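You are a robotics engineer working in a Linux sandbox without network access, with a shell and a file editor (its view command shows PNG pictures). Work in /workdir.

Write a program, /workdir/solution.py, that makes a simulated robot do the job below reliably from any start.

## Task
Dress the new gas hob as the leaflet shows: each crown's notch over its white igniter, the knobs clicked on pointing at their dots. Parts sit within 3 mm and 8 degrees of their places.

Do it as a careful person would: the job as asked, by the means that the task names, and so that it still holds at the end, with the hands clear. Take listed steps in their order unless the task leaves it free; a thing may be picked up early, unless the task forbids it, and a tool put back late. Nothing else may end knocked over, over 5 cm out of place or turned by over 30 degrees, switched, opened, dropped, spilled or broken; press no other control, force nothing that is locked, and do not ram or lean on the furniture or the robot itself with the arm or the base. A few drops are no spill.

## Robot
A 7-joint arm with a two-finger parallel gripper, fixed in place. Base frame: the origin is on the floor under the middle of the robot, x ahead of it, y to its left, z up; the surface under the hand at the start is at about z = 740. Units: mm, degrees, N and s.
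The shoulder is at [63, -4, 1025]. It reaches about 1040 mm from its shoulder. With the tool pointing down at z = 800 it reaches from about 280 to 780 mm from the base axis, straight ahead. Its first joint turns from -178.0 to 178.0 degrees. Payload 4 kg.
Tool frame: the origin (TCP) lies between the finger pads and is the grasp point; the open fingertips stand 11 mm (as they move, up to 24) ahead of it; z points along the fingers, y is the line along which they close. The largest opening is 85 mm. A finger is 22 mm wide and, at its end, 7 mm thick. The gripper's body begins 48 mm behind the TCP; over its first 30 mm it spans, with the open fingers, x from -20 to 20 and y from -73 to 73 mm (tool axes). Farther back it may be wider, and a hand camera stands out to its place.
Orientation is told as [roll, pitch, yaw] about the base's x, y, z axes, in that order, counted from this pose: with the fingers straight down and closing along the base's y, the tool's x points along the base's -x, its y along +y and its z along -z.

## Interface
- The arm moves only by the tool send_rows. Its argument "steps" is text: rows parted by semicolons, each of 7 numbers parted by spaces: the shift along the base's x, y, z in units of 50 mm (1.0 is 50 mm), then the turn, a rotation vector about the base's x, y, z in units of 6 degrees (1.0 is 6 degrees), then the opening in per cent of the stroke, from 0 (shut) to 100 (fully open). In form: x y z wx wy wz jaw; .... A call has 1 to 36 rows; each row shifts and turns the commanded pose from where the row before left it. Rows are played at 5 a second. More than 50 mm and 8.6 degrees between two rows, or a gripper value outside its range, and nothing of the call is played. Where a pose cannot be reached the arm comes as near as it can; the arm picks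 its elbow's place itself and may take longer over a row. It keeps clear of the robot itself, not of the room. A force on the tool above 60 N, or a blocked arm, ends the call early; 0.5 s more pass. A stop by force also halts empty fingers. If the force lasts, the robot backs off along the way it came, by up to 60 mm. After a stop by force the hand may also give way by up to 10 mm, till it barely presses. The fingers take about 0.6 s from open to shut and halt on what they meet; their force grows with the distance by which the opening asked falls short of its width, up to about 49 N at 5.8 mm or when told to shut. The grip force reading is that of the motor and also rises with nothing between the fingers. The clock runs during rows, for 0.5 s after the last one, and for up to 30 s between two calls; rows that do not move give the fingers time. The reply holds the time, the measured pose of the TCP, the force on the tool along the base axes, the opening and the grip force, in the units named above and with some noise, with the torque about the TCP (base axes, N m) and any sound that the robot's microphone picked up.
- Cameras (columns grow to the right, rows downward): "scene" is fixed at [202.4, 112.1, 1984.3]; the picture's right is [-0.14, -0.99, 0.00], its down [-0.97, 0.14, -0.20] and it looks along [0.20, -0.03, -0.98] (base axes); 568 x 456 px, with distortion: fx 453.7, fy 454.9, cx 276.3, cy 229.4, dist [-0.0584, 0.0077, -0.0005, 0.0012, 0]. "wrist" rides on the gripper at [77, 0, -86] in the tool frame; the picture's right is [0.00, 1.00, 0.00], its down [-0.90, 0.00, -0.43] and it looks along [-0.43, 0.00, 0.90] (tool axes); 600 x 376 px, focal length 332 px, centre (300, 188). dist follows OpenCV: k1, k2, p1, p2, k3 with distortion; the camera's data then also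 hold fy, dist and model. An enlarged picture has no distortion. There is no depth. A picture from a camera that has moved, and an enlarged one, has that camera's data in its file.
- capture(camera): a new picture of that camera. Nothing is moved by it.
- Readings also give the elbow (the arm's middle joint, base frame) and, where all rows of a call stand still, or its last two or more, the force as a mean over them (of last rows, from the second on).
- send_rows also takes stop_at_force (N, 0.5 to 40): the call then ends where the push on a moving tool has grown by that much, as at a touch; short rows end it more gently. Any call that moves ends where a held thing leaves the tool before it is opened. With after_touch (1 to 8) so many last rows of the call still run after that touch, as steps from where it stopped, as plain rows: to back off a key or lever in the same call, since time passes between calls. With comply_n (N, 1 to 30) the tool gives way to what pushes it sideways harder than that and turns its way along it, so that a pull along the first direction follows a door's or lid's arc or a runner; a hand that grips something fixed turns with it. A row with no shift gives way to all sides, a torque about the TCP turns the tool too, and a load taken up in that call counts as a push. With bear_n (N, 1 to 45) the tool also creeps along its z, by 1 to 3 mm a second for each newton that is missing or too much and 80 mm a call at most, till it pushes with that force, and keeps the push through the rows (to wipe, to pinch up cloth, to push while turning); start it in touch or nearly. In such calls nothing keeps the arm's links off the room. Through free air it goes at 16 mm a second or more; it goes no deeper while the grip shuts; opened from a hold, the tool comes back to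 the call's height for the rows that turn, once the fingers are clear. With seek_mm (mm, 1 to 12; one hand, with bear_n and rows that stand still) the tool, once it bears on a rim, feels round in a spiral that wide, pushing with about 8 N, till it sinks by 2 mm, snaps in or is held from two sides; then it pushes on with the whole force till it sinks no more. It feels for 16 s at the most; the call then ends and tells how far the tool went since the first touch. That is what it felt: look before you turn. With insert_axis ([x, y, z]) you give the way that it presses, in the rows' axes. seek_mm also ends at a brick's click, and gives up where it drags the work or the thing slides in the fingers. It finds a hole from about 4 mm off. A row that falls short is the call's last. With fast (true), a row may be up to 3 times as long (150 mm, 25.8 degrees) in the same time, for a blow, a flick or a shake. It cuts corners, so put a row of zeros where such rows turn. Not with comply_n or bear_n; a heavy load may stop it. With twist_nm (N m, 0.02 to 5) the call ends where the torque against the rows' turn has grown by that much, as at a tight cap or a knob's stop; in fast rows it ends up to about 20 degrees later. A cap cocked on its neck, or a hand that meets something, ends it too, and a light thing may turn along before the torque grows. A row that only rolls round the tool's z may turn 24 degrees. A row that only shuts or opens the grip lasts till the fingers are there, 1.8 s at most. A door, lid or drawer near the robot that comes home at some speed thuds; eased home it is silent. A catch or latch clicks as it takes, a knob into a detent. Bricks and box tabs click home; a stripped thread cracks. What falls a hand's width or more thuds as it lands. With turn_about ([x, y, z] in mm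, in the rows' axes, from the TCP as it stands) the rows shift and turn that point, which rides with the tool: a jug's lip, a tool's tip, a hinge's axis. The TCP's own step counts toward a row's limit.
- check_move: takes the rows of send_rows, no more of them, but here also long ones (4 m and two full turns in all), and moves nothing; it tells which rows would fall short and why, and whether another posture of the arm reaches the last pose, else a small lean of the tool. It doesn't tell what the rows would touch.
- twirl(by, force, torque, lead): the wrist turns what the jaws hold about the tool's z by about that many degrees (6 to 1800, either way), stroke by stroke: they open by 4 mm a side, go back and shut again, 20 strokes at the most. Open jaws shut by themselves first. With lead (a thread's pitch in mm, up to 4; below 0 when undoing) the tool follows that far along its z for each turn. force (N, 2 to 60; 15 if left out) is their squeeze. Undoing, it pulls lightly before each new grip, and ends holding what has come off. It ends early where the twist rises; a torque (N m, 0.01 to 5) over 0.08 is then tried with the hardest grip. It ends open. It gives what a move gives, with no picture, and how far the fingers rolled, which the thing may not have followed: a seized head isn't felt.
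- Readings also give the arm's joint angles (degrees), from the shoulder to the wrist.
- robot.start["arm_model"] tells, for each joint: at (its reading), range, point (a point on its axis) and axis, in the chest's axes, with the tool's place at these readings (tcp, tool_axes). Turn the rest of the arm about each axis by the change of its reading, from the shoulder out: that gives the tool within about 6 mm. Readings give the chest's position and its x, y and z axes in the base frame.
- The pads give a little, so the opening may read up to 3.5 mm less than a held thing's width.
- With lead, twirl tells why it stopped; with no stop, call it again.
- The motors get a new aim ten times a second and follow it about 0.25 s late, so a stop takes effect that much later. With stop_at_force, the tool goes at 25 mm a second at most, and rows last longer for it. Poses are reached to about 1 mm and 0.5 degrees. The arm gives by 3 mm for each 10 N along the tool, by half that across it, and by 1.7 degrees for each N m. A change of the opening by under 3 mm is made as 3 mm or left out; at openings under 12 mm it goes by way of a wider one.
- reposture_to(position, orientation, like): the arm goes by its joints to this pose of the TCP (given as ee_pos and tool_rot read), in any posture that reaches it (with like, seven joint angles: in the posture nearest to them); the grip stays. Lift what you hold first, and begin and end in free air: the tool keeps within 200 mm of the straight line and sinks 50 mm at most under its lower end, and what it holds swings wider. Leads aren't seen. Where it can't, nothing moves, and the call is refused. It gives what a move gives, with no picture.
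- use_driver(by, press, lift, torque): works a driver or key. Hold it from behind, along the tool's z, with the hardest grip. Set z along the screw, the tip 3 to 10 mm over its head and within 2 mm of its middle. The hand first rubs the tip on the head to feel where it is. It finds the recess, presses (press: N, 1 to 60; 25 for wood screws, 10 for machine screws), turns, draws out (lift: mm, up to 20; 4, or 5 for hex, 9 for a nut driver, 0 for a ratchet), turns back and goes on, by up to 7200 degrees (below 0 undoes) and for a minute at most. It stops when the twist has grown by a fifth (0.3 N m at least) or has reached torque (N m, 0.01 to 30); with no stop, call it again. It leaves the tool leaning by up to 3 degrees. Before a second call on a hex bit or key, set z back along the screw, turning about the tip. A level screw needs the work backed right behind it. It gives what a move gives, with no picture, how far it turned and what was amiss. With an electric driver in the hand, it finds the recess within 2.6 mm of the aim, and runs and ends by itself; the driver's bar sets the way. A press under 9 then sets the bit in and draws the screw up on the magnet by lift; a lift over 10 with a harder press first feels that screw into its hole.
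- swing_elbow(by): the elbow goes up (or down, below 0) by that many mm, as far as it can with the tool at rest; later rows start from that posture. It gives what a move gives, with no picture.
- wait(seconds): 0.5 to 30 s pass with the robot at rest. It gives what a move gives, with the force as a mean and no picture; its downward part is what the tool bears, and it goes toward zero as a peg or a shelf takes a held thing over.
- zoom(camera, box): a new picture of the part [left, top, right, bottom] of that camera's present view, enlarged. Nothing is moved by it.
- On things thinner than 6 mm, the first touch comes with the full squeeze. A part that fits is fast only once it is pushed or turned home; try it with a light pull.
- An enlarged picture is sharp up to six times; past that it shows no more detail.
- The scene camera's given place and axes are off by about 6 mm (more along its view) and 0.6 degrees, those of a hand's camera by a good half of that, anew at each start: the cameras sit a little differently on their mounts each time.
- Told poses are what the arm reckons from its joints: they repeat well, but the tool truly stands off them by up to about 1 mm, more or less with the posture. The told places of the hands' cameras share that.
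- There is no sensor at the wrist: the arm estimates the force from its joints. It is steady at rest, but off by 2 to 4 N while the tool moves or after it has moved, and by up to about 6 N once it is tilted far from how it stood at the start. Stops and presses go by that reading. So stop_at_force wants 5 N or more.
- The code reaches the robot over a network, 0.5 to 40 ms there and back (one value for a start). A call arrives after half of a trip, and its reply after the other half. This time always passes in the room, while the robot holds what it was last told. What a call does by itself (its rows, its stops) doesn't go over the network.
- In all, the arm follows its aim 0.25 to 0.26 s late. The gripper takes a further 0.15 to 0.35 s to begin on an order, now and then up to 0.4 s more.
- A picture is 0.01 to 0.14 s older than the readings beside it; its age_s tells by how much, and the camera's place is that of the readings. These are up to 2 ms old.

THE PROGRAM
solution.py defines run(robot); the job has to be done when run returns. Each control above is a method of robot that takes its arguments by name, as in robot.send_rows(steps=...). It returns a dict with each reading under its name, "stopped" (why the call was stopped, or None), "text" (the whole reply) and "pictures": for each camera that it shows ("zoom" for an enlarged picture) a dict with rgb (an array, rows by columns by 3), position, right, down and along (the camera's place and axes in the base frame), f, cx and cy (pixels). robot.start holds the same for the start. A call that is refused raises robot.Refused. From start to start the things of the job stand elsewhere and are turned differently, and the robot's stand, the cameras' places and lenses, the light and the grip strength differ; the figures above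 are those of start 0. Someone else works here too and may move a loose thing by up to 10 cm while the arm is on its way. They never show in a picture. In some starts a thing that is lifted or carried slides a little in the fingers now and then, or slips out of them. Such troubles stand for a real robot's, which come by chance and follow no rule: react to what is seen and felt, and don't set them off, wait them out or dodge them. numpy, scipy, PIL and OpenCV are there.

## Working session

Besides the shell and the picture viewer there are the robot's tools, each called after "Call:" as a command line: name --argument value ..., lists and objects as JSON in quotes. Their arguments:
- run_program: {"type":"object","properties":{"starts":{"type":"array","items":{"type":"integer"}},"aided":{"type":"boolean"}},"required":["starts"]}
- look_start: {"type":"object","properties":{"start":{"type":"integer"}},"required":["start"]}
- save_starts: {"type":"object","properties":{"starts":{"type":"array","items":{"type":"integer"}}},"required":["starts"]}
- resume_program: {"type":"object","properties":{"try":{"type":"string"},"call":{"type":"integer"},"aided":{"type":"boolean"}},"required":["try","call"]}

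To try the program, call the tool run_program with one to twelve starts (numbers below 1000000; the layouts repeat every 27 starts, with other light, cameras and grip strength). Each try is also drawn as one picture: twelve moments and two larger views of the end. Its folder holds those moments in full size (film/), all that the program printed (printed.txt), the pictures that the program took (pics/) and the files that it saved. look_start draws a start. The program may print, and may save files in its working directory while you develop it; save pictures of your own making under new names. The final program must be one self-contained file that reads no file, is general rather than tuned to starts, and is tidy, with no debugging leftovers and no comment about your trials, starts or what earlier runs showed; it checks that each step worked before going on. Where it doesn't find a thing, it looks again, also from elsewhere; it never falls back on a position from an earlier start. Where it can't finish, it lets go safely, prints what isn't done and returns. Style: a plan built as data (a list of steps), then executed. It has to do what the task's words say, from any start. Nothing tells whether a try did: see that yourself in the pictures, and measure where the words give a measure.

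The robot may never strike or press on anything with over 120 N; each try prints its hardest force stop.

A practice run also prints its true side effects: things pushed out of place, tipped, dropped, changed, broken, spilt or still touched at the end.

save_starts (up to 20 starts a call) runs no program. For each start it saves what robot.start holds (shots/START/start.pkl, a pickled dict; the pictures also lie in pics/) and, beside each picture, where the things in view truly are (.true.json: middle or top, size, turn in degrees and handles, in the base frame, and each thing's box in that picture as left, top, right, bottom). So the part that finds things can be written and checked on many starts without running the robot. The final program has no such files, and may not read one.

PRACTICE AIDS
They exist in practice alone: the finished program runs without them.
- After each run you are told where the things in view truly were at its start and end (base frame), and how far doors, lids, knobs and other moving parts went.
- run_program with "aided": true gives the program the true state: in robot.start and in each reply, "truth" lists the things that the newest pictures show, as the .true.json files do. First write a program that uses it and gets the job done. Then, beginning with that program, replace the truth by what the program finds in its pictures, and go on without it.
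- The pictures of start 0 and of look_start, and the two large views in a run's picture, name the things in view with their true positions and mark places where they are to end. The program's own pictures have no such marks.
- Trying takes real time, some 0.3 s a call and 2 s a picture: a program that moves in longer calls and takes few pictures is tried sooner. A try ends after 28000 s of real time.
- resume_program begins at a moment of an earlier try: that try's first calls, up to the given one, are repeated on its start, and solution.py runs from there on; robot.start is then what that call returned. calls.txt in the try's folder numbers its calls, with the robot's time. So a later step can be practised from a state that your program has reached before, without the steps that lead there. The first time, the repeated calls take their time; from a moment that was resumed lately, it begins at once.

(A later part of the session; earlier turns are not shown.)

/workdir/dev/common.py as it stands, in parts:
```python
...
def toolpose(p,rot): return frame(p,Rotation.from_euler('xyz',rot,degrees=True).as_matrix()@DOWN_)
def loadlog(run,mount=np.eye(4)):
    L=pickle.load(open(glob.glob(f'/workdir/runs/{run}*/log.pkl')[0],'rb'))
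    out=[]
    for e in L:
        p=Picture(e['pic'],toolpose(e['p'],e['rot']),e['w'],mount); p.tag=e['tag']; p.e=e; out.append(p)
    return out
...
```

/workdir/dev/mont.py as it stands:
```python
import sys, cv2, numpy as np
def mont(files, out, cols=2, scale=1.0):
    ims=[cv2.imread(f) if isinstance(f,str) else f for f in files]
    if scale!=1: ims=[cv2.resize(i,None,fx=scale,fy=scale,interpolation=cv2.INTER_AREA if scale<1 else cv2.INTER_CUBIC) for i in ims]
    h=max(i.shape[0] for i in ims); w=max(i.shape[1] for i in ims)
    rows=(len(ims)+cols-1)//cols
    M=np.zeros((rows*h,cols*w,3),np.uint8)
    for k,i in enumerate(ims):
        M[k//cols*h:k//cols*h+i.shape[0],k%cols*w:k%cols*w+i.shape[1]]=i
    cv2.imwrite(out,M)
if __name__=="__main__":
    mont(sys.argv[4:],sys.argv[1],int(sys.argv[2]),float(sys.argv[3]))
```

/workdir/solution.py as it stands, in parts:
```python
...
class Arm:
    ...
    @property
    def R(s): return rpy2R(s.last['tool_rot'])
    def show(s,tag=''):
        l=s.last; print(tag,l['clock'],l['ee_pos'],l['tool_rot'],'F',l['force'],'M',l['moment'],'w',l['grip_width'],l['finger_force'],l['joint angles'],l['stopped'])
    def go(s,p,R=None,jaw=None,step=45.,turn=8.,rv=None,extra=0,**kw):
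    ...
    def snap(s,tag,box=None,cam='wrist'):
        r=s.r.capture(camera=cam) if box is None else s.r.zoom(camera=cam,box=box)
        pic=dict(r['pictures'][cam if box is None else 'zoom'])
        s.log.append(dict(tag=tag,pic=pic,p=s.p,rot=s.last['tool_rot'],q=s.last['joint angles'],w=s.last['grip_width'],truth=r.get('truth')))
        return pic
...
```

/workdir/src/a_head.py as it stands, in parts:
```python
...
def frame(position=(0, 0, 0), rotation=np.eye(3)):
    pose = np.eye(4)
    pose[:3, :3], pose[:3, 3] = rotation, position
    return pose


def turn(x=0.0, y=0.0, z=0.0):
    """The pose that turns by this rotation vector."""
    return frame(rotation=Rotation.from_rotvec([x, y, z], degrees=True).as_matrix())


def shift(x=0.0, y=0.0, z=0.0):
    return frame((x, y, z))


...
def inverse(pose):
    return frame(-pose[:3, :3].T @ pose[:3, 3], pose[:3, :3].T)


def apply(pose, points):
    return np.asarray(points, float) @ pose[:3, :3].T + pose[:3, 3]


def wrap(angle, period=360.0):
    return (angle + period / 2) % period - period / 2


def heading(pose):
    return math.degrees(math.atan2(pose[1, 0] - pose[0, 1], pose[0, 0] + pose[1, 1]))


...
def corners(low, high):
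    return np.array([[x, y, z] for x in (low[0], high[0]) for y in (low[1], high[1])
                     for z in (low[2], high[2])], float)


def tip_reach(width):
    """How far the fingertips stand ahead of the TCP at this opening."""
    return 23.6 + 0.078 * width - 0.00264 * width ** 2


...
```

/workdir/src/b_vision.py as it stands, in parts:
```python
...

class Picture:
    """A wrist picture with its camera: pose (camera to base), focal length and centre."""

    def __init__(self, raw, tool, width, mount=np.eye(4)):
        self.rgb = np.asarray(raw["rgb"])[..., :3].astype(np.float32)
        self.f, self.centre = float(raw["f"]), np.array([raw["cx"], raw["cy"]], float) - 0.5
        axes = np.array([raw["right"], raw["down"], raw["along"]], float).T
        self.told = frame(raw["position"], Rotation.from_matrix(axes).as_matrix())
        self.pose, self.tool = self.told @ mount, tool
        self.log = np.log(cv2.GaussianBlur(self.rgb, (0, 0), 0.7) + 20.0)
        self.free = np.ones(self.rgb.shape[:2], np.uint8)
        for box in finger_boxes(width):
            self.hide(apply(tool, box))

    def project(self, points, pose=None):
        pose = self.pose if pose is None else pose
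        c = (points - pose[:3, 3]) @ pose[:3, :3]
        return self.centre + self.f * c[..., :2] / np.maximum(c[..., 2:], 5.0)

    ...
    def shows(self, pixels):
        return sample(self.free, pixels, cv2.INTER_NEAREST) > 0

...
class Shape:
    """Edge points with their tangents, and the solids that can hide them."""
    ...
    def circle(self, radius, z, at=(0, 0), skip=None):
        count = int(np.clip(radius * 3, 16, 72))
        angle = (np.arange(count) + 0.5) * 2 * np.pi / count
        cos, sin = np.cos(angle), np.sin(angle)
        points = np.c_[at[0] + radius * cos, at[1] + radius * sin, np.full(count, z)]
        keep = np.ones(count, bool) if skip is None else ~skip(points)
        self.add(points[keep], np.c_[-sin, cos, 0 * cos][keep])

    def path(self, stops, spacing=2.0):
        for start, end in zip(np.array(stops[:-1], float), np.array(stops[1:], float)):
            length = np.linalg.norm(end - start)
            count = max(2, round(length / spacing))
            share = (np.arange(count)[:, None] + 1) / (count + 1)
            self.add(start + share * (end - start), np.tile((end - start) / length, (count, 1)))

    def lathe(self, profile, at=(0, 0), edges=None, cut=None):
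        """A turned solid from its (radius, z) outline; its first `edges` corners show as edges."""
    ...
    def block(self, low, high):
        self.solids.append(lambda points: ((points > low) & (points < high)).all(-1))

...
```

```bash
cd /workdir && cat > src/c_things.py <<'EOF'


# ---------------------------------------------------------------- the hob and its parts
# The hob's frame lies on its plate, x along the burners and y toward the back. A part's frame
# lies under its middle and is parallel to the hob's once the part is in place.

PLATE_HALF, PLATE_HEIGHT = (280.0, 145.5), 44.0
BURNERS = {"large": (-178.0, 46.0), "small": (0.0, 46.0), "medium": (178.0, 46.0)}
CROWN_RADII = {"large": 32.0, "small": 22.0, "medium": 27.0}
SPINDLES = {"left": (-85.0, -100.0), "middle": (0.0, -100.0), "right": (85.0, -100.0)}
FOOT = 77.0
LEAFLET = (210.0, 96.0, 265.0)      # half width, half depth and height of the tent card


class Solid:
    """A convex obstacle, given by its face planes."""

    def __init__(self, pose, normals, offsets):
        self.normals = np.asarray(normals, float) @ pose[:3, :3].T
        self.offsets = np.asarray(offsets, float) + self.normals @ pose[:3, 3]

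    @classmethod
    def box(cls, pose, low, high):
        return cls(pose, np.vstack([np.eye(3), -np.eye(3)]), np.r_[high, np.negative(low)])

    @classmethod
    def post(cls, pose, radius, height):
        angle = np.arange(12) * np.pi / 6
        normals = np.vstack([np.c_[np.cos(angle), np.sin(angle), 0 * angle], [0, 0, 1], [0, 0, -1]])
        return cls(pose, normals, [radius] * 12 + [height, 0])

    def clearance(self, points):
        return float((points @ self.normals.T - self.offsets).max(1).min())


def clearance(points, solids):
    return min((solid.clearance(points) for solid in solids), default=math.inf)


def crown_shape(radius):
    shape, bore, spigot = Shape(), radius - 13.6, radius - 9
    shape.lathe([(radius, 9), (radius, 19), (bore + 1, 19), (bore, 18), (bore, 0), (spigot - 1, 0),
                 (spigot, 1), (spigot, 9)], edges=5,
                cut=lambda points: (points[..., 1] < 6.3 - radius) & (abs(points[..., 0]) < 3.98))
    rim, root = -math.sqrt(radius ** 2 - 16), 6.3 - radius
    shape.path([(4, rim, 19), (4, root, 19), (-4, root, 19), (-4, rim, 19)], 0.8)
    return shape


def cap_shape(radius):
    shape = Shape()
    shape.lathe([(radius, 9.5), (radius, 12), (radius - 2, 13.3), (0, 15), (0, 0), (radius - 15, 0),
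                 (radius - 15, 9.5)], edges=2)
    return shape


def bezel_shape():
    shape = Shape()
    shape.lathe([(23, 0), (23, 6.5), (22.5, 7), (10.9, 7), (9.9, 6), (9.9, 0)])
    return shape


def knob_shape():
    shape = Shape()
    shape.lathe([(18, 0), (18, 23), (16.5, 24.5), (0, 24.5), (0, 0)])
    shape.path([(1.6, 2, 24.7), (1.6, 16, 24.7), (-1.6, 16, 24.7), (-1.6, 2, 24.7), (1.6, 2, 24.7)], 1.0)
    return shape


def support_bars():
    """Corner pairs of the four frame bars and the four prongs."""
    bars = [apply(turn(z=90 * side), bar) for side in range(4)
            for bar in ([(72, -82, 27), (82, 82, 36.5)], [(22, -3.5, 36.5), (82, 3.5, 46.5)])]
    return [(bar.min(0), bar.max(0)) for bar in bars]


def support_shape():
    side, shape = Shape(), Shape()
    for sign in (1, -1):
        for z in (27.3, 36.2):
            side.path([(81.7, 5 * sign, z), (81.7, 81 * sign, z)], 6)
            side.path([(72.3, 5 * sign, z), (72.3, 71 * sign, z)], 6)
        for z in (36.8, 46.2):
            side.path([(23, 3.3 * sign, z), (71, 3.3 * sign, z)], 5)
    for quarter in range(4):
        pose = turn(z=90 * quarter)
        shape.add(apply(pose, side.points), apply(pose, side.tangents))
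    for low, high in support_bars():
        shape.block(low + 0.35, high - 0.35)
    return shape


def hob_shape():
    shape = Shape()
    for size, (x, y) in BURNERS.items():
        outer, inner = CROWN_RADII[size] + 3, CROWN_RADII[size] - 8.6
        shape.lathe([(outer, 0), (outer, 9.5), (outer - 0.5, 10), (inner + 1, 10), (inner, 9), (inner, 0)], (x, y))
        for dx, dy, _ in corners((-FOOT, -FOOT, 0), (FOOT, FOOT, 0))[::2]:
            shape.lathe([(8.5, 0), (8.5, 5.6), (8.1, 6), (6.25, 6), (5.25, 5), (5.25, 0)], (x + dx, y + dy))
    for x, y in SPINDLES.values():
        shape.lathe([(9.5, 0), (9.5, 5.5), (8, 7), (3, 7), (3, 20), (2, 21), (0, 21), (0, 0)], (x, y))
        shape.circle(2.8, 0.2, (x, y + 30))
    x, y = PLATE_HALF[0] - 1.3, PLATE_HALF[1] - 1.2
    shape.path([(x, y, 0), (-x, y, 0), (-x, -y, 0), (x, -y, 0), (x, y, 0)], 8)
    return shape


def hob_solids(hob):
    solids = [Solid.box(hob, (-PLATE_HALF[0], -PLATE_HALF[1], -PLATE_HEIGHT), (*PLATE_HALF, 0))]
    for size, (x, y) in BURNERS.items():
        solids.append(Solid.post(hob @ shift(x, y), CROWN_RADII[size] + 3, 10))
        solids.append(Solid.post(hob @ shift(x, y - CROWN_RADII[size] + 3.5), 2.5, 19))
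    for x, y in SPINDLES.values():
        solids += [Solid.post(hob @ shift(x, y), 9.5, 7), Solid.post(hob @ shift(x, y), 3, 21)]
    return solids


def leaflet_solid(pose):
    """The leaflet's frame lies at the middle of its front bottom edge, y toward its back."""
    half, depth, height = LEAFLET
    front, back = np.array([[0, -height, depth], [0, height, depth]]) / math.hypot(depth, height)
    return Solid(pose, [front, back, (1, 0, 0), (-1, 0, 0), (0, 0, 1)],
                 [0, 2 * depth * back[1], half, half, height])


@dataclass(eq=False)
class Kind:
    name: str
    family: str
    shape: Shape
    radius: float
    height: float
    hold_above: float       # the fingertips stay above this height of the part
    period: float           # the turn after which it looks the same; 0 if it is round
    rings: tuple = ()       # (radius, height) of the circles by which it is spotted

    def solids(self, pose):
        if self.family == "support":
            return [Solid.box(pose, (*low[:2], 0 if low[2] < 30 else low[2]), high) for low, high in support_bars()]
        return [Solid.post(pose, self.radius, self.height)]

    def outline(self):
        """Points that enclose the part."""
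        if self.family == "support":
            edge = [(82, along, z) for along in np.linspace(-82, 82, 12) for z in (27, 46.5)] + [(80, 80, 0)]
            return np.vstack([apply(turn(z=90 * quarter), edge) for quarter in range(4)])
        return np.vstack([ring(self.radius, z, 16) for z in (0, self.height)] + [[0, 0, 0]])


def ring(radius, z, count=36):
    angle = np.arange(count) * 2 * np.pi / count
    return np.c_[radius * np.cos(angle), radius * np.sin(angle), np.full(count, z)]


CROWNS = {size: Kind(f"{size} crown", "crown", crown_shape(r), r, 19, 10.5, 360, ((r, 19), (r - 13, 19)))
          for size, r in CROWN_RADII.items()}
CAPS = {size: Kind(f"{size} cap", "cap", cap_shape(r + 1), r + 1, 15, 7.5, 0, ((r + 1, 11.5),))
        for size, r in CROWN_RADII.items()}
BEZEL = Kind("bezel", "bezel", bezel_shape(), 23, 7, 1.5, 0, ((23, 7), (10.4, 7)))
KNOB = Kind("knob", "knob", knob_shape(), 18, 24.5, 5, 360, ((17.5, 24),))
SUPPORT = Kind("pan support", "support", support_shape(), 116, 46.5, 33.5, 90)
ROUND_KINDS = [*CROWNS.values(), *CAPS.values(), BEZEL, KNOB]
HOB = hob_shape()
EOF
cat > src/e_arm.py <<'EOF'


# ---------------------------------------------------------------- the arm

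SHOULDER = np.array([60.0, 0.0, 1025.0])
UPPER_ARM, FOREARM, HAND = 420.8, 314.4, 309.5
STROKE = 85.3
DOWN = frame(rotation=np.diag([-1.0, 1.0, -1.0]))
CAMERA, CAMERA_LINE = np.array([77.0, 0.0, -86.0]), np.array([-0.429, 0.0, 0.903])
CAMERA_PLUMB = 25.4     # the tilt at which the wrist camera looks straight down


class Trouble(Exception):
    """Something didn't work as planned."""


def attitude(yaw, tilt=0.0):
    """Fingers down, tipped by tilt toward the camera's side."""
    return turn(z=yaw) @ turn(y=tilt) @ DOWN


def azimuth(point):
    return math.degrees(math.atan2(point[1] - SHOULDER[1], point[0] - SHOULDER[0]))


def distance_out(point):
    return math.hypot(point[0] - SHOULDER[0], point[1] - SHOULDER[1])


def twist(tool):
    """The hand's turn away from the middle of its range, where the camera is on the far side."""
    return wrap(heading(tool @ DOWN) - azimuth(tool[:3, 3]) - 180)


def posture(tool, spare=0.0):
    """Joint angles for this pose with the elbow up, or None if it is out of comfortable reach."""
    wrist = tool[:3, 3] - HAND * tool[:3, 2] - SHOULDER
    span = np.linalg.norm(wrist)
    if not 255 + spare < span < 731 - spare or abs(twist(tool)) > 165 - spare:
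        return None
    elbow = math.acos((span ** 2 - UPPER_ARM ** 2 - FOREARM ** 2) / (2 * UPPER_ARM * FOREARM))
    rise = math.asin(wrist[2] / span) + math.atan2(FOREARM * math.sin(elbow), UPPER_ARM + FOREARM * math.cos(elbow))
    swing, pitch, elbow = math.degrees(math.atan2(wrist[1], wrist[0])), 90 - math.degrees(rise), math.degrees(elbow)
    hand = (turn(y=-pitch - elbow) @ turn(z=-swing) @ tool @ turn(z=180))[:3, :3]
    roll, bend, spin = np.degrees([math.atan2(hand[1, 2], hand[0, 2]), math.acos(np.clip(hand[2, 2], -1, 1)),
                                   math.atan2(hand[2, 1], -hand[2, 0])])
    if not 12 < bend < 114 - spare / 2 or abs(roll) > 100 or abs(swing) > 150:
        return None
    return [swing, pitch, 0.0, elbow, float(-roll), float(bend), float(-spin)]


def hand_points(width):
    """Points on the fingers, the gripper, the camera and the wrist, in the tool frame."""
    def grid(xs, ys, zs):
        return np.array(np.meshgrid(xs, ys, zs)).reshape(3, -1).T
    tip, half = tip_reach(width), width / 2
    side = np.vstack([grid(np.linspace(-11, 11, 5), [half, half + 7], tip - np.array([0, 6, 14, 24, 38])),
                      grid([-7, 0, 7], [half + 15], tip - np.array([7, 16, 26, 38])),
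                      grid([-20, -7, 7, 20], [half + 10, half + 21, half + 32], tip - np.array([44, 58, 74])),
                      grid([-20, 0, 20], [0, 20, 40, 62], [-48, -78]),
                      grid([45, 65, 85, 105], [8, 26], [-68, -92, -116])])
    wrist = [ring(radius, z, 12) for radius, z in ((42, -85), (46, -115), (72, -145), (72, -185), (50, -230),
                                                   (55, -280), (55, -330))]
    return np.vstack([side, side * [1, -1, 1], *wrist])


def between(start, goal, share, arc=False):
    """The pose this share of the way along a straight line, or an arc about the shoulder."""
    position = start[:3, 3] + share * (goal[:3, 3] - start[:3, 3])
    spin = 0.0
    if arc:
        swing = azimuth(goal[:3, 3]) - azimuth(start[:3, 3])
        spin = twist(goal) - twist(start) + swing
        out = distance_out(start[:3, 3]) * (1 - share) + distance_out(goal[:3, 3]) * share
        position[:2] = SHOULDER[:2] + apply(turn(z=azimuth(start[:3, 3]) + share * swing), (out, 0, 0))[:2]
    rest = Rotation.from_matrix((inverse(start) @ turn(z=-spin) @ goal)[:3, :3]).as_rotvec(degrees=True)
    return frame(position, (turn(z=share * spin) @ start @ turn(*(share * rest)))[:3, :3])


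def gap(start, goal):
    """The shift and the rotation vector from one pose to another."""
    return (goal[:3, 3] - start[:3, 3],
            Rotation.from_matrix(goal[:3, :3] @ start[:3, :3].T).as_rotvec(degrees=True))


def leg(start, goal, pace, arc=False, ease=True):
    """Poses for the rows of one leg, at most pace mm and 8 degrees apart, easing in and out."""
    marks = [between(start, goal, share, arc) for share in np.linspace(0, 1, 7)]
    steps = [gap(a, b) for a, b in zip(marks, marks[1:])]
    rows = 6 * max(max(np.linalg.norm(move) / pace, np.linalg.norm(spin) / 8) for move, spin in steps)
    count = max(1, math.ceil(rows + (2 if ease and rows > 0.4 else 0)))
    speeds = np.minimum(np.minimum(np.arange(count), np.arange(count)[::-1]) + 1, 3) if ease else np.ones(count)
    return [between(start, goal, share, arc) for share in np.cumsum(speeds) / speeds.sum()]


class Arm:
    def __init__(self, robot):
        self.robot, self.state, self.jaw = robot, robot.start, 100.0
        self.mount = np.eye(4)      # the wrist camera's true pose in its told one

    @property
    def pose(self):
        rotation = Rotation.from_euler("xyz", self.state["tool_rot"], degrees=True).as_matrix()
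        return frame(self.state["ee_pos"], rotation) @ DOWN

    @property
    def width(self):
        return self.state["grip_width"]

    def play(self, poses, **options):
        """Leads the tool through the poses; returns why it stopped early, if it did."""
        rows = []
        for start, goal in zip([self.pose] + poses, poses):
            move, spin = gap(start, goal)
            rows.append(" ".join(f"{value:.4f}" for value in (*move / 50, *spin / 6, self.jaw)))
        for batch in np.array_split(rows, math.ceil(len(rows) / 36)):
            self.state = self.robot.send_rows(steps=";".join(batch), **options)
            if self.state["stopped"]:
                return self.state["stopped"]
        return None

    def line(self, goal, pace=30.0):
        return self.play(leg(self.pose, goal, pace) + [goal])

    def feel(self, goal, force, pace=4.0):
        """Moves straight until the push has grown by force; tells whether it was stopped."""
        return self.play(leg(self.pose, goal, pace, ease=False), stop_at_force=force) is not None

    def open(self, width):
        self.jaw = float(np.clip(100 * width / STROKE, 0, 100))
        self.play([self.pose])

    def square_up(self):
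        """Brings the elbow back up and the wrist into the middle of its range, at the same place."""
        tool, joints = self.pose, self.state["joint angles"]
        if abs(twist(tool)) > 120:
            tool = shift(*tool[:3, 3]) @ attitude(azimuth(tool[:3, 3]) + 180 + math.copysign(100, joints[6]))
        elif abs(joints[2]) < 30:
            return
        like = posture(tool)
        if like is not None:
            angles = Rotation.from_matrix((tool @ DOWN)[:3, :3]).as_euler("xyz", degrees=True)
            try:
                self.state = self.robot.reposture_to(position=tool[:3, 3].tolist(), orientation=angles.tolist(),
                                                     like=like)
            except self.robot.Refused:
                pass

    def picture(self):
        reply = self.robot.capture(camera="wrist")
        self.state = {**self.state, **reply, "pictures": None}
        return Picture(reply["pictures"]["wrist"], self.pose, self.width, self.mount)

    def close_up(self, whole, points):
        """An enlarged picture of these points, which the whole picture from this pose shows."""
        size = np.array(whole.rgb.shape[1::-1], float)
        pixels = np.clip(whole.project(points), 0, size)
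        half = size / 2 * np.clip(((np.ptp(pixels, axis=0) + 16) / size).max(), 1 / 5, 1)
        middle = np.clip((pixels.min(0) + pixels.max(0)) / 2, half, size - half)
        reply = self.robot.zoom(camera="wrist", box=[int(round(v)) for v in (*(middle - half), *(middle + half))])
        return Picture(reply["pictures"]["zoom"], self.pose, self.width, self.mount)


def camera_over(point, distance, yaw, tilt):
    """The tool pose from which the wrist camera looks at the point."""
    pose = attitude(yaw, tilt)
    return shift(*(np.asarray(point) - apply(pose, CAMERA + distance * CAMERA_LINE))) @ pose
EOF
cat > dev/hook.py <<'EOF'


import pickle as _pickle, traceback as _tb
_LOG = []
class _Spy:
    def __init__(s, r): s.r = r; s.start = r.start; s.Refused = r.Refused; s.n = 0; s.f = open('trace.txt', 'w')
    def __getattr__(s, name):
        def call(**kw):
            s.n += 1
            r = getattr(s.r, name)(**kw)
            if name in ('capture', 'zoom'):
                pic = dict(r['pictures'][kw['camera'] if name == 'capture' else 'zoom'])
                pic['rgb'] = cv2.imencode('.png', np.ascontiguousarray(pic['rgb']))[1]
                _LOG.append(dict(tag=f'{s.n}', pic=pic, p=r['ee_pos'], rot=r['tool_rot'], w=r['grip_width'], truth=r.get('truth'), cam=kw['camera']))
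                print(s.n, name, len(_LOG) - 1, file=s.f)
            else:
                extra = {k: v for k, v in r.items() if k not in ('stopped', 'text', 'clock', 'ee_pos', 'tool_rot', 'force', 'moment', 'grip_width', 'finger_force', 'joint angles', 'elbow', 'chest position', 'chest axes', 'pictures', 'truth', "joints allow a turn about the tool's z of")}
                print(s.n, r['clock'], name[:4], kw.get('steps', '').count(';') + 1, {k: v for k, v in kw.items() if k not in ('steps', 'like', 'position', 'orientation')} or '', r['ee_pos'], r['tool_rot'], 'F', r['force'], 'w', r['grip_width'], 'q', [round(q) for q in r['joint angles']], (r['stopped'] or '')[:110], extra or '', file=s.f)
            s.f.flush()
            return r
        return call
_run = run
def run(robot):
    global _SPY
    _SPY = _Spy(robot)
    try:
        _run(_SPY)
    finally:
        _pickle.dump(_LOG, open('log.pkl', 'wb'))
def note(*a):
    print('   #', *[np.round(x, 2).tolist() if isinstance(x, (np.ndarray, float)) else x for x in a], file=_SPY.f)
EOF
cat > dev/t1.py <<'EOF'
def run(robot):
    a=Arm(robot)
    a.line(shift(z=1120-a.pose[2,3])@a.pose); a.square_up()
    T=[]
    for az in (-90,-45,0,45,90):
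        c=SHOULDER*[1,1,0]+apply(turn(z=az),(520,0,740))
        g=camera_over(c,600,az+180,CAMERA_PLUMB); a.play(leg(a.pose,g,48,True)+[g]); a.square_up(); a.picture(); T+=a.state['truth']
    caps=sorted([t for t in T if 'cap' in t['name']],key=lambda t:np.hypot(*t['centre'][:2]))
    c=np.array(caps[0]['centre']); az=azimuth(c)
    if distance_out(c)<470 and abs(az)>45:
        g=camera_over(c,220,az+120,-48); h=shift(z=200)@g@turn(y=-30)
        a.play(leg(a.pose,h,48,True)); a.line(shift(z=60)@g); a.line(g); w=a.picture(); a.close_up(w,c+ring(35,0))
EOF
cat src/*.py dev/t1.py dev/hook.py > solution.py
python3 - <<'EOF'
s=open('/workdir/dev/common.py').read()
s=s.replace("        p=Picture(e['pic']","        if e['pic']['rgb'].ndim<3: e['pic']['rgb']=cv2.imdecode(e['pic']['rgb'],1)\n        p=Picture(e['pic']")
s=s.replace("def loadlog(run,mount=np.eye(4)):","def loadlog(run,mount=np.eye(4),idx=None):").replace("    for e in L:\n","    for e in (L if idx is None else [L[i] for i in idx]):\n")
open('/workdir/dev/common.py','w').write(s)
EOF
```

```text
(no output)
```

Call:
run_program --starts '[0,1,4,7,8,10,11,13]' --aided true

```text
start 0: the program crashed; ended at 15 s after 5 calls; force stops 0; side effects: none; picture: runs/008_start0/film.png
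truly, at the start (base frame, mm): large burner crown middle [435.0, -342.0, 749.0], turned 12.0 degrees; small burner crown middle [453.0, -242.0, 749.0], turned 4.0 degrees; medium burner crown middle [306.0, -283.0, 749.0], turned 137.0 degrees; large burner cap middle [680.0, -299.0, 747.0], turned -166.0 degrees; small burner cap middle [349.0, -365.0, 747.0], turned 2.0 degrees; medium burner cap middle [464.0, -493.0, 747.0], turned 52.0 degrees; brass knob bezel middle [636.0, -57.0, 744.0], turned 65.0 degrees; brass knob bezel middle [683.0, 37.0, 744.0], turned 158.0 degrees; brass knob bezel middle [650.0, -202.0, 744.0], turned -13.0 degrees; pan support middle [402.0, 483.0, 763.0], turned 89.0 degrees; pan support middle [646.0, 522.0, 763.0], turned -19.0 degrees; pan support middle [716.0, 283.0, 763.0], turned 22.0 degrees; hob knob middle [706.0, -114.0, 752.0], turned 145.0 degrees; hob knob middle [559.0, -274.0, 752.0], turned -35.0 degrees; hob knob middle [631.0, -384.0, 752.0], turned 148.0 degrees; gas hob middle [441.0, 80.0, 772.0], turned -90.0 degrees
truly, at the end (base frame, mm): large burner crown middle [435.0, -342.0, 749.0], turned 12.0 degrees; small burner crown middle [453.0, -242.0, 749.0], turned 4.0 degrees; medium burner crown middle [306.0, -283.0, 749.0], turned 137.0 degrees; large burner cap middle [680.0, -299.0, 747.0], turned -166.0 degrees; small burner cap middle [349.0, -365.0, 747.0], turned 2.0 degrees; medium burner cap middle [464.0, -493.0, 747.0], turned 52.0 degrees; brass knob bezel middle [636.0, -57.0, 744.0], turned 65.0 degrees; brass knob bezel middle [683.0, 37.0, 744.0], turned 158.0 degrees; brass knob bezel middle [650.0, -202.0, 744.0], turned -13.0 degrees; pan support middle [402.0, 483.0, 763.0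], turned 89.0 degrees; pan support middle [646.0, 522.0, 763.0], turned -19.0 degrees; pan support middle [716.0, 283.0, 763.0], turned 22.0 degrees; hob knob middle [706.0, -114.0, 752.0], turned 145.0 degrees; hob knob middle [559.0, -274.0, 752.0], turned -35.0 degrees; hob knob middle [631.0, -384.0, 752.0], turned 148.0 degrees
Traceback (most recent call last):
  File "solution.py", line 603, in run
    _run(_SPY)
    ~~~~^^^^^^
  File "solution.py", line 571, in run
    g=camera_over(c,600,az+180,CAMERA_PLUMB); a.play(leg(a.pose,g,48,True)+[g]); a.square_up(); a.picture(); T+=a.state['truth']
                                                                                                ~~~~~~~~~^^
  File "solution.py", line 547, in picture
    reply = self.robot.capture(camera="wrist")
  File "solution.py", line 590, in call
    _LOG.append(dict(tag=f'{s.n}', pic=pic, p=r['ee_pos'], rot=r['tool_rot'], w=r['grip_width'], truth=r.get('truth'), cam=kw['camera']))
                                              ~^^^^^^^^^^
KeyError: 'ee_pos'

start 1: the program crashed; ended at 15 s after 5 calls; force stops 0; side effects: none; picture: runs/008_start1/film.png
truly, at the start (base frame, mm): large burner crown middle [568.0, 142.0, 749.0], turned 44.0 degrees; small burner crown middle [679.0, 142.0, 749.0], turned -57.0 degrees; medium burner crown middle [505.0, 67.0, 749.0], turned -55.0 degrees; large burner cap middle [628.0, -99.0, 747.0], turned -97.0 degrees; small burner cap middle [545.0, -5.0, 747.0], turned -102.0 degrees; medium burner cap middle [698.0, -31.0, 747.0], turned -48.0 degrees; brass knob bezel middle [486.0, 549.0, 744.0], turned -44.0 degrees; brass knob bezel middle [520.0, 439.0, 744.0], turned -48.0 degrees; brass knob bezel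 middle [584.0, 403.0, 744.0], turned -29.0 degrees; pan support middle [19.0, 667.0, 763.0], turned -47.0 degrees; pan support middle [156.0, 804.0, 763.0], turned -45.0 degrees; pan support middle [387.0, 728.0, 763.0], turned 91.0 degrees; hob knob middle [669.0, 323.0, 752.0], turned 153.0 degrees; hob knob middle [779.0, 247.0, 752.0], turned -89.0 degrees; hob knob middle [755.0, 173.0, 752.0], turned -144.0 degrees; gas hob middle [326.0, 368.0, 772.0], turned -45.0 degrees
truly, at the end (base frame, mm): large burner crown middle [568.0, 142.0, 749.0], turned 44.0 degrees; small burner crown middle [679.0, 142.0, 749.0], turned -57.0 degrees; medium burner crown middle [505.0, 67.0, 749.0], turned -55.0 degrees; large burner cap middle [628.0, -99.0, 747.0], turned -97.0 degrees; small burner cap middle [545.0, -5.0, 747.0], turned -102.0 degrees; medium burner cap middle [698.0, -31.0, 747.0], turned -48.0 degrees; brass knob bezel middle [486.0, 549.0, 744.0], turned -44.0 degrees; brass knob bezel middle [520.0, 439.0, 744.0], turned -48.0 degrees; brass knob bezel middle [584.0, 403.0, 744.0], turned -29.0 degrees; pan support middle [19.0, 667.0, 763.0], turned -47.0 degrees; pan support middle [156.0, 804.0, 763.0], turned -45.0 degrees; pan support middle [387.0, 728.0, 763.0], turned 91.0 degrees; hob knob middle [669.0, 323.0, 752.0], turned 153.0 degrees; hob knob middle [779.0, 247.0, 752.0], turned -89.0 degrees; hob knob middle [755.0, 173.0, 752.0], turned -144.0 degrees
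Traceback (most recent call last):
  File "solution.py", line 603, in run
    _run(_SPY)
    ~~~~^^^^^^
  File "solution.py", line 571, in run
    g=camera_over(c,600,az+180,CAMERA_PLUMB); a.play(leg(a.pose,g,48,True)+[g]); a.square_up(); a.picture(); T+=a.state['truth']
                                                                                                ~~~~~~~~~^^
  File "solution.py", line 547, in picture
    reply = self.robot.capture(camera="wrist")
  File "solution.py", line 590, in call
    _LOG.append(dict(tag=f'{s.n}', pic=pic, p=r['ee_pos'], rot=r['tool_rot'], w=r['grip_width'], truth=r.get('truth'), cam=kw['camera']))
                                              ~^^^^^^^^^^
KeyError: 'ee_pos'

start 4: the program crashed; ended at 7 s after 4 calls; force stops 0; side effects: none; picture: runs/008_start4/film.png
truly, at the start (base frame, mm): large burner crown middle [117.0, -505.0, 749.0], turned 129.0 degrees; small burner crown middle [149.0, -596.0, 749.0], turned 95.0 degrees; medium burner crown middle [-4.0, -427.0, 749.0], turned 109.0 degrees; large burner cap middle [16.0, -542.0, 747.0], turned 139.0 degrees; small burner cap middle [-70.0, -494.0, 747.0], turned -15.0 degrees; medium burner cap middle [52.0, -674.0, 747.0], turned 47.0 degrees; brass knob bezel middle [493.0, -510.0, 744.0], turned -140.0 degrees; brass knob bezel middle [523.0, -411.0, 744.0], turned -34.0 degrees; brass knob bezel middle [427.0, -467.0, 744.0], turned -34.0 degrees; pan support middle [630.0, 104.0, 763.0], turned 36.0 degrees; pan support middle [865.0, -64.0, 763.0], turned -30.0 degrees; pan support middle [756.0, -368.0, 763.0], turned 151.0 degrees; hob knob middle [354.0, -570.0, 752.0], turned -174.0 degrees; hob knob middle [313.0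, -623.0, 752.0], turned 66.0 degrees; hob knob middle [192.0, -692.0, 752.0], turned 34.0 degrees; gas hob middle [368.0, -255.0, 772.0], turned -135.0 degrees
truly, at the end (base frame, mm): large burner crown middle [117.0, -505.0, 749.0], turned 129.0 degrees; small burner crown middle [149.0, -596.0, 749.0], turned 95.0 degrees; medium burner crown middle [-4.0, -427.0, 749.0], turned 109.0 degrees; large burner cap middle [16.0, -542.0, 747.0], turned 139.0 degrees; small burner cap middle [-70.0, -494.0, 747.0], turned -15.0 degrees; medium burner cap middle [52.0, -674.0, 747.0], turned 47.0 degrees; brass knob bezel middle [493.0, -510.0, 744.0], turned -140.0 degrees; brass knob bezel middle [523.0, -411.0, 744.0], turned -34.0 degrees; brass knob bezel middle [427.0, -467.0, 744.0], turned -34.0 degrees; pan support middle [630.0, 104.0, 763.0], turned 36.0 degrees; pan support middle [865.0, -64.0, 763.0], turned -30.0 degrees; pan support middle [756.0, -368.0, 763.0], turned 151.0 degrees; hob knob middle [354.0, -570.0, 752.0], turned -174.0 degrees; hob knob middle [313.0, -623.0, 752.0], turned 66.0 degrees; hob knob middle [192.0, -692.0, 752.0], turned 34.0 degrees
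Traceback (most recent call last):
  File "solution.py", line 603, in run
    _run(_SPY)
    ~~~~^^^^^^
  File "solution.py", line 571, in run
    g=camera_over(c,600,az+180,CAMERA_PLUMB); a.play(leg(a.pose,g,48,True)+[g]); a.square_up(); a.picture(); T+=a.state['truth']
                                                                                                ~~~~~~~~~^^
  File "solution.py", line 547, in picture
    reply = self.robot.capture(camera="wrist")
  File "solution.py", line 590, in call
    _LOG.append(dict(tag=f'{s.n}', pic=pic, p=r['ee_pos'], rot=r['tool_rot'], w=r['grip_width'], truth=r.get('truth'), cam=kw['camera']))
                                              ~^^^^^^^^^^
KeyError: 'ee_pos'

start 7: the program crashed; ended at 8 s after 4 calls; force stops 0; side effects: none; picture: runs/008_start7/film.png
truly, at the start (base frame, mm): large burner crown middle [532.0, -305.0, 749.0], turned -156.0 degrees; small burner crown middle [658.0, -293.0, 749.0], turned -102.0 degrees; medium burner crown middle [357.0, -401.0, 749.0], turned -155.0 degrees; large burner cap middle [455.0, -524.0, 747.0], turned -177.0 degrees; small burner cap middle [321.0, -304.0, 747.0], turned 79.0 degrees; medium burner cap middle [548.0, -454.0, 747.0], turned -175.0 degrees; brass knob bezel middle [722.0, 59.0, 744.0], turned 107.0 degrees; brass knob bezel middle [757.0, -21.0, 744.0], turned 44.0 degrees; brass knob bezel middle [707.0, -143.0, 744.0], turned -159.0 degrees; pan support middle [457.0, 557.0, 763.0], turned 86.0 degrees; pan support middle [763.0, 450.0, 763.0], turned -65.0 degrees; pan support middle [796.0, 234.0, 763.0], turned -93.0 degrees; hob knob middle [708.0, -215.0, 752.0], turned -91.0 degrees; hob knob middle [760.0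, -396.0, 752.0], turned 93.0 degrees; hob knob middle [692.0, -389.0, 752.0], turned 129.0 degrees; gas hob middle [491.0, 30.0, 772.0], turned -90.0 degrees
truly, at the end (base frame, mm): large burner crown middle [532.0, -305.0, 749.0], turned -156.0 degrees; small burner crown middle [658.0, -293.0, 749.0], turned -102.0 degrees; medium burner crown middle [357.0, -401.0, 749.0], turned -155.0 degrees; large burner cap middle [455.0, -524.0, 747.0], turned -177.0 degrees; small burner cap middle [321.0, -304.0, 747.0], turned 79.0 degrees; medium burner cap middle [548.0, -454.0, 747.0], turned -175.0 degrees; brass knob bezel middle [722.0, 59.0, 744.0], turned 107.0 degrees; brass knob bezel middle [757.0, -21.0, 744.0], turned 44.0 degrees; brass knob bezel middle [707.0, -143.0, 744.0], turned -159.0 degrees; pan support middle [457.0, 557.0, 763.0], turned 86.0 degrees; pan support middle [763.0, 450.0, 763.0], turned -65.0 degrees; pan support middle [796.0, 234.0, 763.0], turned -93.0 degrees; hob knob middle [708.0, -215.0, 752.0], turned -91.0 degrees; hob knob middle [760.0, -396.0, 752.0], turned 93.0 degrees; hob knob middle [692.0, -389.0, 752.0], turned 129.0 degrees
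Traceback (most recent call last):
  File "solution.py", line 603, in run
    _run(_SPY)
    ~~~~^^^^^^
  File "solution.py", line 571, in run
    g=camera_over(c,600,az+180,CAMERA_PLUMB); a.play(leg(a.pose,g,48,True)+[g]); a.square_up(); a.picture(); T+=a.state['truth']
                                                                                                ~~~~~~~~~^^
  File "solution.py", line 547, in picture
    reply = self.robot.capture(camera="wrist")
  File "solution.py", line 590, in call
    _LOG.append(dict(tag=f'{s.n}', pic=pic, p=r['ee_pos'], rot=r['tool_rot'], w=r['grip_width'], truth=r.get('truth'), cam=kw['camera']))
                                              ~^^^^^^^^^^
KeyError: 'ee_pos'

start 8: the program crashed; ended at 15 s after 5 calls; force stops 0; side effects: none; picture: runs/008_start8/film.png
truly, at the start (base frame, mm): large burner crown middle [522.0, -326.0, 749.0], turned 77.0 degrees; small burner crown middle [612.0, -366.0, 749.0], turned 58.0 degrees; medium burner crown middle [380.0, -317.0, 749.0], turned 63.0 degrees; large burner cap middle [576.0, -487.0, 747.0], turned -17.0 degrees; small burner cap middle [779.0, -485.0, 747.0], turned -16.0 degrees; medium burner cap middle [391.0, -416.0, 747.0], turned -178.0 degrees; brass knob bezel middle [708.0, 58.0, 744.0], turned -144.0 degrees; brass knob bezel middle [696.0, -24.0, 744.0], turned -90.0 degrees; brass knob bezel middle [680.0, -117.0, 744.0], turned -108.0 degrees; pan support middle [435.0, 487.0, 763.0], turned 107.0 degrees; pan support middle [690.0, 448.0, 763.0], turned 177.0 degrees; pan support middle [833.0, 233.0, 763.0], turned -90.0 degrees; hob knob middle [671.0, -195.0, 752.0], turned 97.0 degrees; hob knob middle [685.0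, -260.0, 752.0], turned -14.0 degrees; hob knob middle [679.0, -388.0, 752.0], turned -98.0 degrees; gas hob middle [491.0, 30.0, 772.0], turned -90.0 degrees
truly, at the end (base frame, mm): large burner crown middle [522.0, -326.0, 749.0], turned 77.0 degrees; small burner crown middle [612.0, -366.0, 749.0], turned 58.0 degrees; medium burner crown middle [380.0, -317.0, 749.0], turned 63.0 degrees; large burner cap middle [576.0, -487.0, 747.0], turned -17.0 degrees; small burner cap middle [779.0, -485.0, 747.0], turned -16.0 degrees; medium burner cap middle [391.0, -416.0, 747.0], turned -178.0 degrees; brass knob bezel middle [708.0, 58.0, 744.0], turned -144.0 degrees; brass knob bezel middle [696.0, -24.0, 744.0], turned -90.0 degrees; brass knob bezel middle [680.0, -117.0, 744.0], turned -108.0 degrees; pan support middle [435.0, 487.0, 763.0], turned 107.0 degrees; pan support middle [690.0, 448.0, 763.0], turned 177.0 degrees; pan support middle [833.0, 233.0, 763.0], turned -90.0 degrees; hob knob middle [671.0, -195.0, 752.0], turned 97.0 degrees; hob knob middle [685.0, -260.0, 752.0], turned -14.0 degrees; hob knob middle [679.0, -388.0, 752.0], turned -98.0 degrees
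Traceback (most recent call last):
  File "solution.py", line 603, in run
    _run(_SPY)
    ~~~~^^^^^^
  File "solution.py", line 571, in run
    g=camera_over(c,600,az+180,CAMERA_PLUMB); a.play(leg(a.pose,g,48,True)+[g]); a.square_up(); a.picture(); T+=a.state['truth']
                                                                                                ~~~~~~~~~^^
  File "solution.py", line 547, in picture
    reply = self.robot.capture(camera="wrist")
  File "solution.py", line 590, in call
    _LOG.append(dict(tag=f'{s.n}', pic=pic, p=r['ee_pos'], rot=r['tool_rot'], w=r['grip_width'], truth=r.get('truth'), cam=kw['camera']))
                                              ~^^^^^^^^^^
KeyError: 'ee_pos'

start 10: the program crashed; ended at 7 s after 4 calls; force stops 0; side effects: none; picture: runs/008_start10/film.png
truly, at the start (base frame, mm): large burner crown middle [429.0, -174.0, 749.0], turned -27.0 degrees; small burner crown middle [603.0, -188.0, 749.0], turned 15.0 degrees; medium burner crown middle [307.0, -210.0, 749.0], turned 103.0 degrees; large burner cap middle [790.0, -327.0, 747.0], turned 59.0 degrees; small burner cap middle [525.0, -397.0, 747.0], turned 113.0 degrees; medium burner cap middle [427.0, -272.0, 747.0], turned 158.0 degrees; brass knob bezel middle [680.0, 207.0, 744.0], turned 110.0 degrees; brass knob bezel middle [690.0, 71.0, 744.0], turned 174.0 degrees; brass knob bezel middle [620.0, -276.0, 744.0], turned -7.0 degrees; pan support middle [387.0, 609.0, 763.0], turned 159.0 degrees; pan support middle [649.0, 622.0, 763.0], turned -156.0 degrees; pan support middle [716.0, 367.0, 763.0], turned -89.0 degrees; hob knob middle [700.0, -58.0, 752.0], turned 117.0 degrees; hob knob middle [688.0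, -240.0, 752.0], turned -125.0 degrees; hob knob middle [535.0, -185.0, 752.0], turned 109.0 degrees
truly, at the end (base frame, mm): large burner crown middle [429.0, -174.0, 749.0], turned -27.0 degrees; small burner crown middle [603.0, -188.0, 749.0], turned 15.0 degrees; medium burner crown middle [307.0, -210.0, 749.0], turned 103.0 degrees; large burner cap middle [790.0, -327.0, 747.0], turned 59.0 degrees; small burner cap middle [525.0, -397.0, 747.0], turned 113.0 degrees; medium burner cap middle [427.0, -272.0, 747.0], turned 158.0 degrees; brass knob bezel middle [680.0, 207.0, 744.0], turned 110.0 degrees; brass knob bezel middle [690.0, 71.0, 744.0], turned 174.0 degrees; brass knob bezel middle [620.0, -276.0, 744.0], turned -7.0 degrees; pan support middle [387.0, 609.0, 763.0], turned 159.0 degrees; pan support middle [649.0, 622.0, 763.0], turned -156.0 degrees; pan support middle [716.0, 367.0, 763.0], turned -89.0 degrees; hob knob middle [700.0, -58.0, 752.0], turned 117.0 degrees; hob knob middle [688.0, -240.0, 752.0], turned -125.0 degrees; hob knob middle [535.0, -185.0, 752.0], turned 109.0 degrees
Traceback (most recent call last):
  File "solution.py", line 603, in run
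    _run(_SPY)
    ~~~~^^^^^^
  File "solution.py", line 571, in run
    g=camera_over(c,600,az+180,CAMERA_PLUMB); a.play(leg(a.pose,g,48,True)+[g]); a.square_up(); a.picture(); T+=a.state['truth']
                                                                                                ~~~~~~~~~^^
  File "solution.py", line 547, in picture
    reply = self.robot.capture(camera="wrist")
  File "solution.py", line 590, in call
    _LOG.append(dict(tag=f'{s.n}', pic=pic, p=r['ee_pos'], rot=r['tool_rot'], w=r['grip_width'], truth=r.get('truth'), cam=kw['camera']))
                                              ~^^^^^^^^^^
KeyError: 'ee_pos'

start 11: the program crashed; ended at 7 s after 4 calls; force stops 0; side effects: none; picture: runs/008_start11/film.png
truly, at the start (base frame, mm): large burner crown middle [443.0, -316.0, 749.0], turned -85.0 degrees; small burner crown middle [563.0, -341.0, 749.0], turned -179.0 degrees; medium burner crown middle [332.0, -305.0, 749.0], turned 143.0 degrees; large burner cap middle [575.0, -448.0, 747.0], turned -145.0 degrees; small burner cap middle [400.0, -398.0, 747.0], turned 144.0 degrees; medium burner cap middle [360.0, -519.0, 747.0], turned 21.0 degrees; brass knob bezel middle [683.0, 60.0, 744.0], turned -82.0 degrees; brass knob bezel middle [686.0, -19.0, 744.0], turned -115.0 degrees; brass knob bezel middle [697.0, -123.0, 744.0], turned 136.0 degrees; pan support middle [466.0, 456.0, 763.0], turned -20.0 degrees; pan support middle [766.0, 449.0, 763.0], turned 40.0 degrees; pan support middle [770.0, 204.0, 763.0], turned 12.0 degrees; hob knob middle [716.0, -238.0, 752.0], turned -166.0 degrees; hob knob middle [631.0, -359.0, 752.0], turned -57.0 degrees; hob knob middle [687.0, -526.0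, 752.0], turned 139.0 degrees
truly, at the end (base frame, mm): large burner crown middle [443.0, -316.0, 749.0], turned -85.0 degrees; small burner crown middle [563.0, -341.0, 749.0], turned -179.0 degrees; medium burner crown middle [332.0, -305.0, 749.0], turned 143.0 degrees; large burner cap middle [575.0, -448.0, 747.0], turned -145.0 degrees; small burner cap middle [400.0, -398.0, 747.0], turned 144.0 degrees; medium burner cap middle [360.0, -519.0, 747.0], turned 21.0 degrees; brass knob bezel middle [683.0, 60.0, 744.0], turned -82.0 degrees; brass knob bezel middle [686.0, -19.0, 744.0], turned -115.0 degrees; brass knob bezel middle [697.0, -123.0, 744.0], turned 136.0 degrees; pan support middle [466.0, 456.0, 763.0], turned -20.0 degrees; pan support middle [766.0, 449.0, 763.0], turned 40.0 degrees; pan support middle [770.0, 204.0, 763.0], turned 12.0 degrees; hob knob middle [716.0, -238.0, 752.0], turned -166.0 degrees; hob knob middle [631.0, -359.0, 752.0], turned -57.0 degrees; hob knob middle [687.0, -526.0, 752.0], turned 139.0 degrees
Traceback (most recent call last):
  File "solution.py", line 603, in run
    _run(_SPY)
    ~~~~^^^^^^
  File "solution.py", line 571, in run
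    g=camera_over(c,600,az+180,CAMERA_PLUMB); a.play(leg(a.pose,g,48,True)+[g]); a.square_up(); a.picture(); T+=a.state['truth']
                                                                                                ~~~~~~~~~^^
  File "solution.py", line 547, in picture
    reply = self.robot.capture(camera="wrist")
  File "solution.py", line 590, in call
    _LOG.append(dict(tag=f'{s.n}', pic=pic, p=r['ee_pos'], rot=r['tool_rot'], w=r['grip_width'], truth=r.get('truth'), cam=kw['camera']))
                                              ~^^^^^^^^^^
KeyError: 'ee_pos'

start 13: the program crashed; ended at 7 s after 4 calls; force stops 0; side effects: none; picture: runs/008_start13/film.png
truly, at the start (base frame, mm): large burner crown middle [419.0, -392.0, 749.0], turned -169.0 degrees; small burner crown middle [558.0, -401.0, 749.0], turned 168.0 degrees; medium burner crown middle [308.0, -389.0, 749.0], turned 34.0 degrees; large burner cap middle [604.0, -522.0, 747.0], turned 115.0 degrees; small burner cap middle [305.0, -566.0, 747.0], turned 131.0 degrees; medium burner cap middle [472.0, -536.0, 747.0], turned -57.0 degrees; brass knob bezel middle [664.0, 27.0, 744.0], turned 15.0 degrees; brass knob bezel middle [640.0, -66.0, 744.0], turned 21.0 degrees; brass knob bezel middle [644.0, -187.0, 744.0], turned 147.0 degrees; pan support middle [390.0, 401.0, 763.0], turned -61.0 degrees; pan support middle [643.0, 442.0, 763.0], turned -13.0 degrees; pan support middle [754.0, 190.0, 763.0], turned 162.0 degrees; hob knob middle [669.0, -315.0, 752.0], turned 178.0 degrees; hob knob middle [635.0, -432.0, 752.0], turned 63.0 degrees; hob knob middle [828.0, -513.0, 752.0], turned 57.0 degrees
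truly, at the end (base frame, mm): large burner crown middle [419.0, -392.0, 749.0], turned -169.0 degrees; small burner crown middle [558.0, -401.0, 749.0], turned 168.0 degrees; medium burner crown middle [308.0, -389.0, 749.0], turned 34.0 degrees; large burner cap middle [604.0, -522.0, 747.0], turned 115.0 degrees; small burner cap middle [305.0, -566.0, 747.0], turned 131.0 degrees; medium burner cap middle [472.0, -536.0, 747.0], turned -57.0 degrees; brass knob bezel middle [664.0, 27.0, 744.0], turned 15.0 degrees; brass knob bezel middle [640.0, -66.0, 744.0], turned 21.0 degrees; brass knob bezel middle [644.0, -187.0, 744.0], turned 147.0 degrees; pan support middle [390.0, 401.0, 763.0], turned -61.0 degrees; pan support middle [643.0, 442.0, 763.0], turned -13.0 degrees; pan support middle [754.0, 190.0, 763.0], turned 162.0 degrees; hob knob middle [669.0, -315.0, 752.0], turned 178.0 degrees; hob knob middle [635.0, -432.0, 752.0], turned 63.0 degrees; hob knob middle [828.0, -513.0, 752.0], turned 57.0 degrees
Traceback (most recent call last):
  File "solution.py", line 603, in run
    _run(_SPY)
    ~~~~^^^^^^
  File "solution.py", line 571, in run
    g=camera_over(c,600,az+180,CAMERA_PLUMB); a.play(leg(a.pose,g,48,True)+[g]); a.square_up(); a.picture(); T+=a.state['truth']
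                                                                                                ~~~~~~~~~^^
  File "solution.py", line 547, in picture
    reply = self.robot.capture(camera="wrist")
  File "solution.py", line 590, in call
    _LOG.append(dict(tag=f'{s.n}', pic=pic, p=r['ee_pos'], rot=r['tool_rot'], w=r['grip_width'], truth=r.get('truth'), cam=kw['camera']))
                                              ~^^^^^^^^^^
KeyError: 'ee_pos'
```

```bash
cd /workdir && python3 - <<'EOF'
s=open('src/e_arm.py').read()
s=s.replace('''        self.robot, self.state, self.jaw = robot, robot.start, 100.0
        self.mount = np.eye(4)      # the wrist camera's true pose in its told one

    @property
    def pose(self):
        rotation = Rotation.from_euler("xyz", self.state["tool_rot"], degrees=True).as_matrix()
        return frame(self.state["ee_pos"], rotation) @ DOWN

    @property
    def width(self):
        return self.state["grip_width"]
''','''        self.robot, self.jaw = robot, 100.0
        self.read(robot.start)
        self.from_camera = inverse(camera_pose(robot.start["pictures"]["wrist"])) @ self.pose
        self.mount = np.eye(4)      # the wrist camera's true pose in its told one

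    def read(self, reply):
        rotation = Rotation.from_euler("xyz", reply["tool_rot"], degrees=True).as_matrix()
        self.state, self.width = reply, reply["grip_width"]
        self.pose = frame(reply["ee_pos"], rotation) @ DOWN
''')
s=s.replace('self.state = self.robot.send_rows(steps=";".join(batch), **options)','self.read(self.robot.send_rows(steps=";".join(batch), **options))')
s=s.replace('''self.state = self.robot.reposture_to(position=tool[:3, 3].tolist(), orientation=angles.tolist(),
                                                     like=like)''','self.read(self.robot.reposture_to(position=tool[:3, 3].tolist(), orientation=angles.tolist(), like=like))')
s=s.replace('''        reply = self.robot.capture(camera="wrist")
        self.state = {**self.state, **reply, "pictures": None}
        return Picture(reply["pictures"]["wrist"], self.pose, self.width, self.mount)
''','''        raw = self.robot.capture(camera="wrist")["pictures"]["wrist"]
        self.pose = camera_pose(raw) @ self.from_camera
        return Picture(raw, self.pose, self.width, self.mount)
''')
open('src/e_arm.py','w').write(s)
s=open('src/b_vision.py').read()
s=s.replace('''        axes = np.array([raw["right"], raw["down"], raw["along"]], float).T
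        self.told = frame(raw["position"], Rotation.from_matrix(axes).as_matrix())
''','''        self.told = camera_pose(raw)
''').replace('''class Picture:''','''def camera_pose(raw):
    axes = np.array([raw["right"], raw["down"], raw["along"]], float).T
    return frame(raw["position"], Rotation.from_matrix(axes).as_matrix())


class Picture:''')
open('src/b_vision.py','w').write(s)
s=open('dev/hook.py').read()
s=s.replace("p=r['ee_pos'], rot=r['tool_rot'], w=r['grip_width'], truth","p=s.l['ee_pos'], rot=s.l['tool_rot'], w=s.l['grip_width'], truth").replace("s.n = 0;","s.n = 0; s.l = r.start;").replace("                extra = {","                s.l = r\n                extra = {")
open('dev/hook.py','w').write(s)
s=open('dev/t1.py').read()
s=s.replace("T+=a.state['truth']","T+=_LOG[-1]['truth']")
open('dev/t1.py','w').write(s)
EOF
cat src/*.py dev/t1.py dev/hook.py > solution.py
```

```text
(no output)
```

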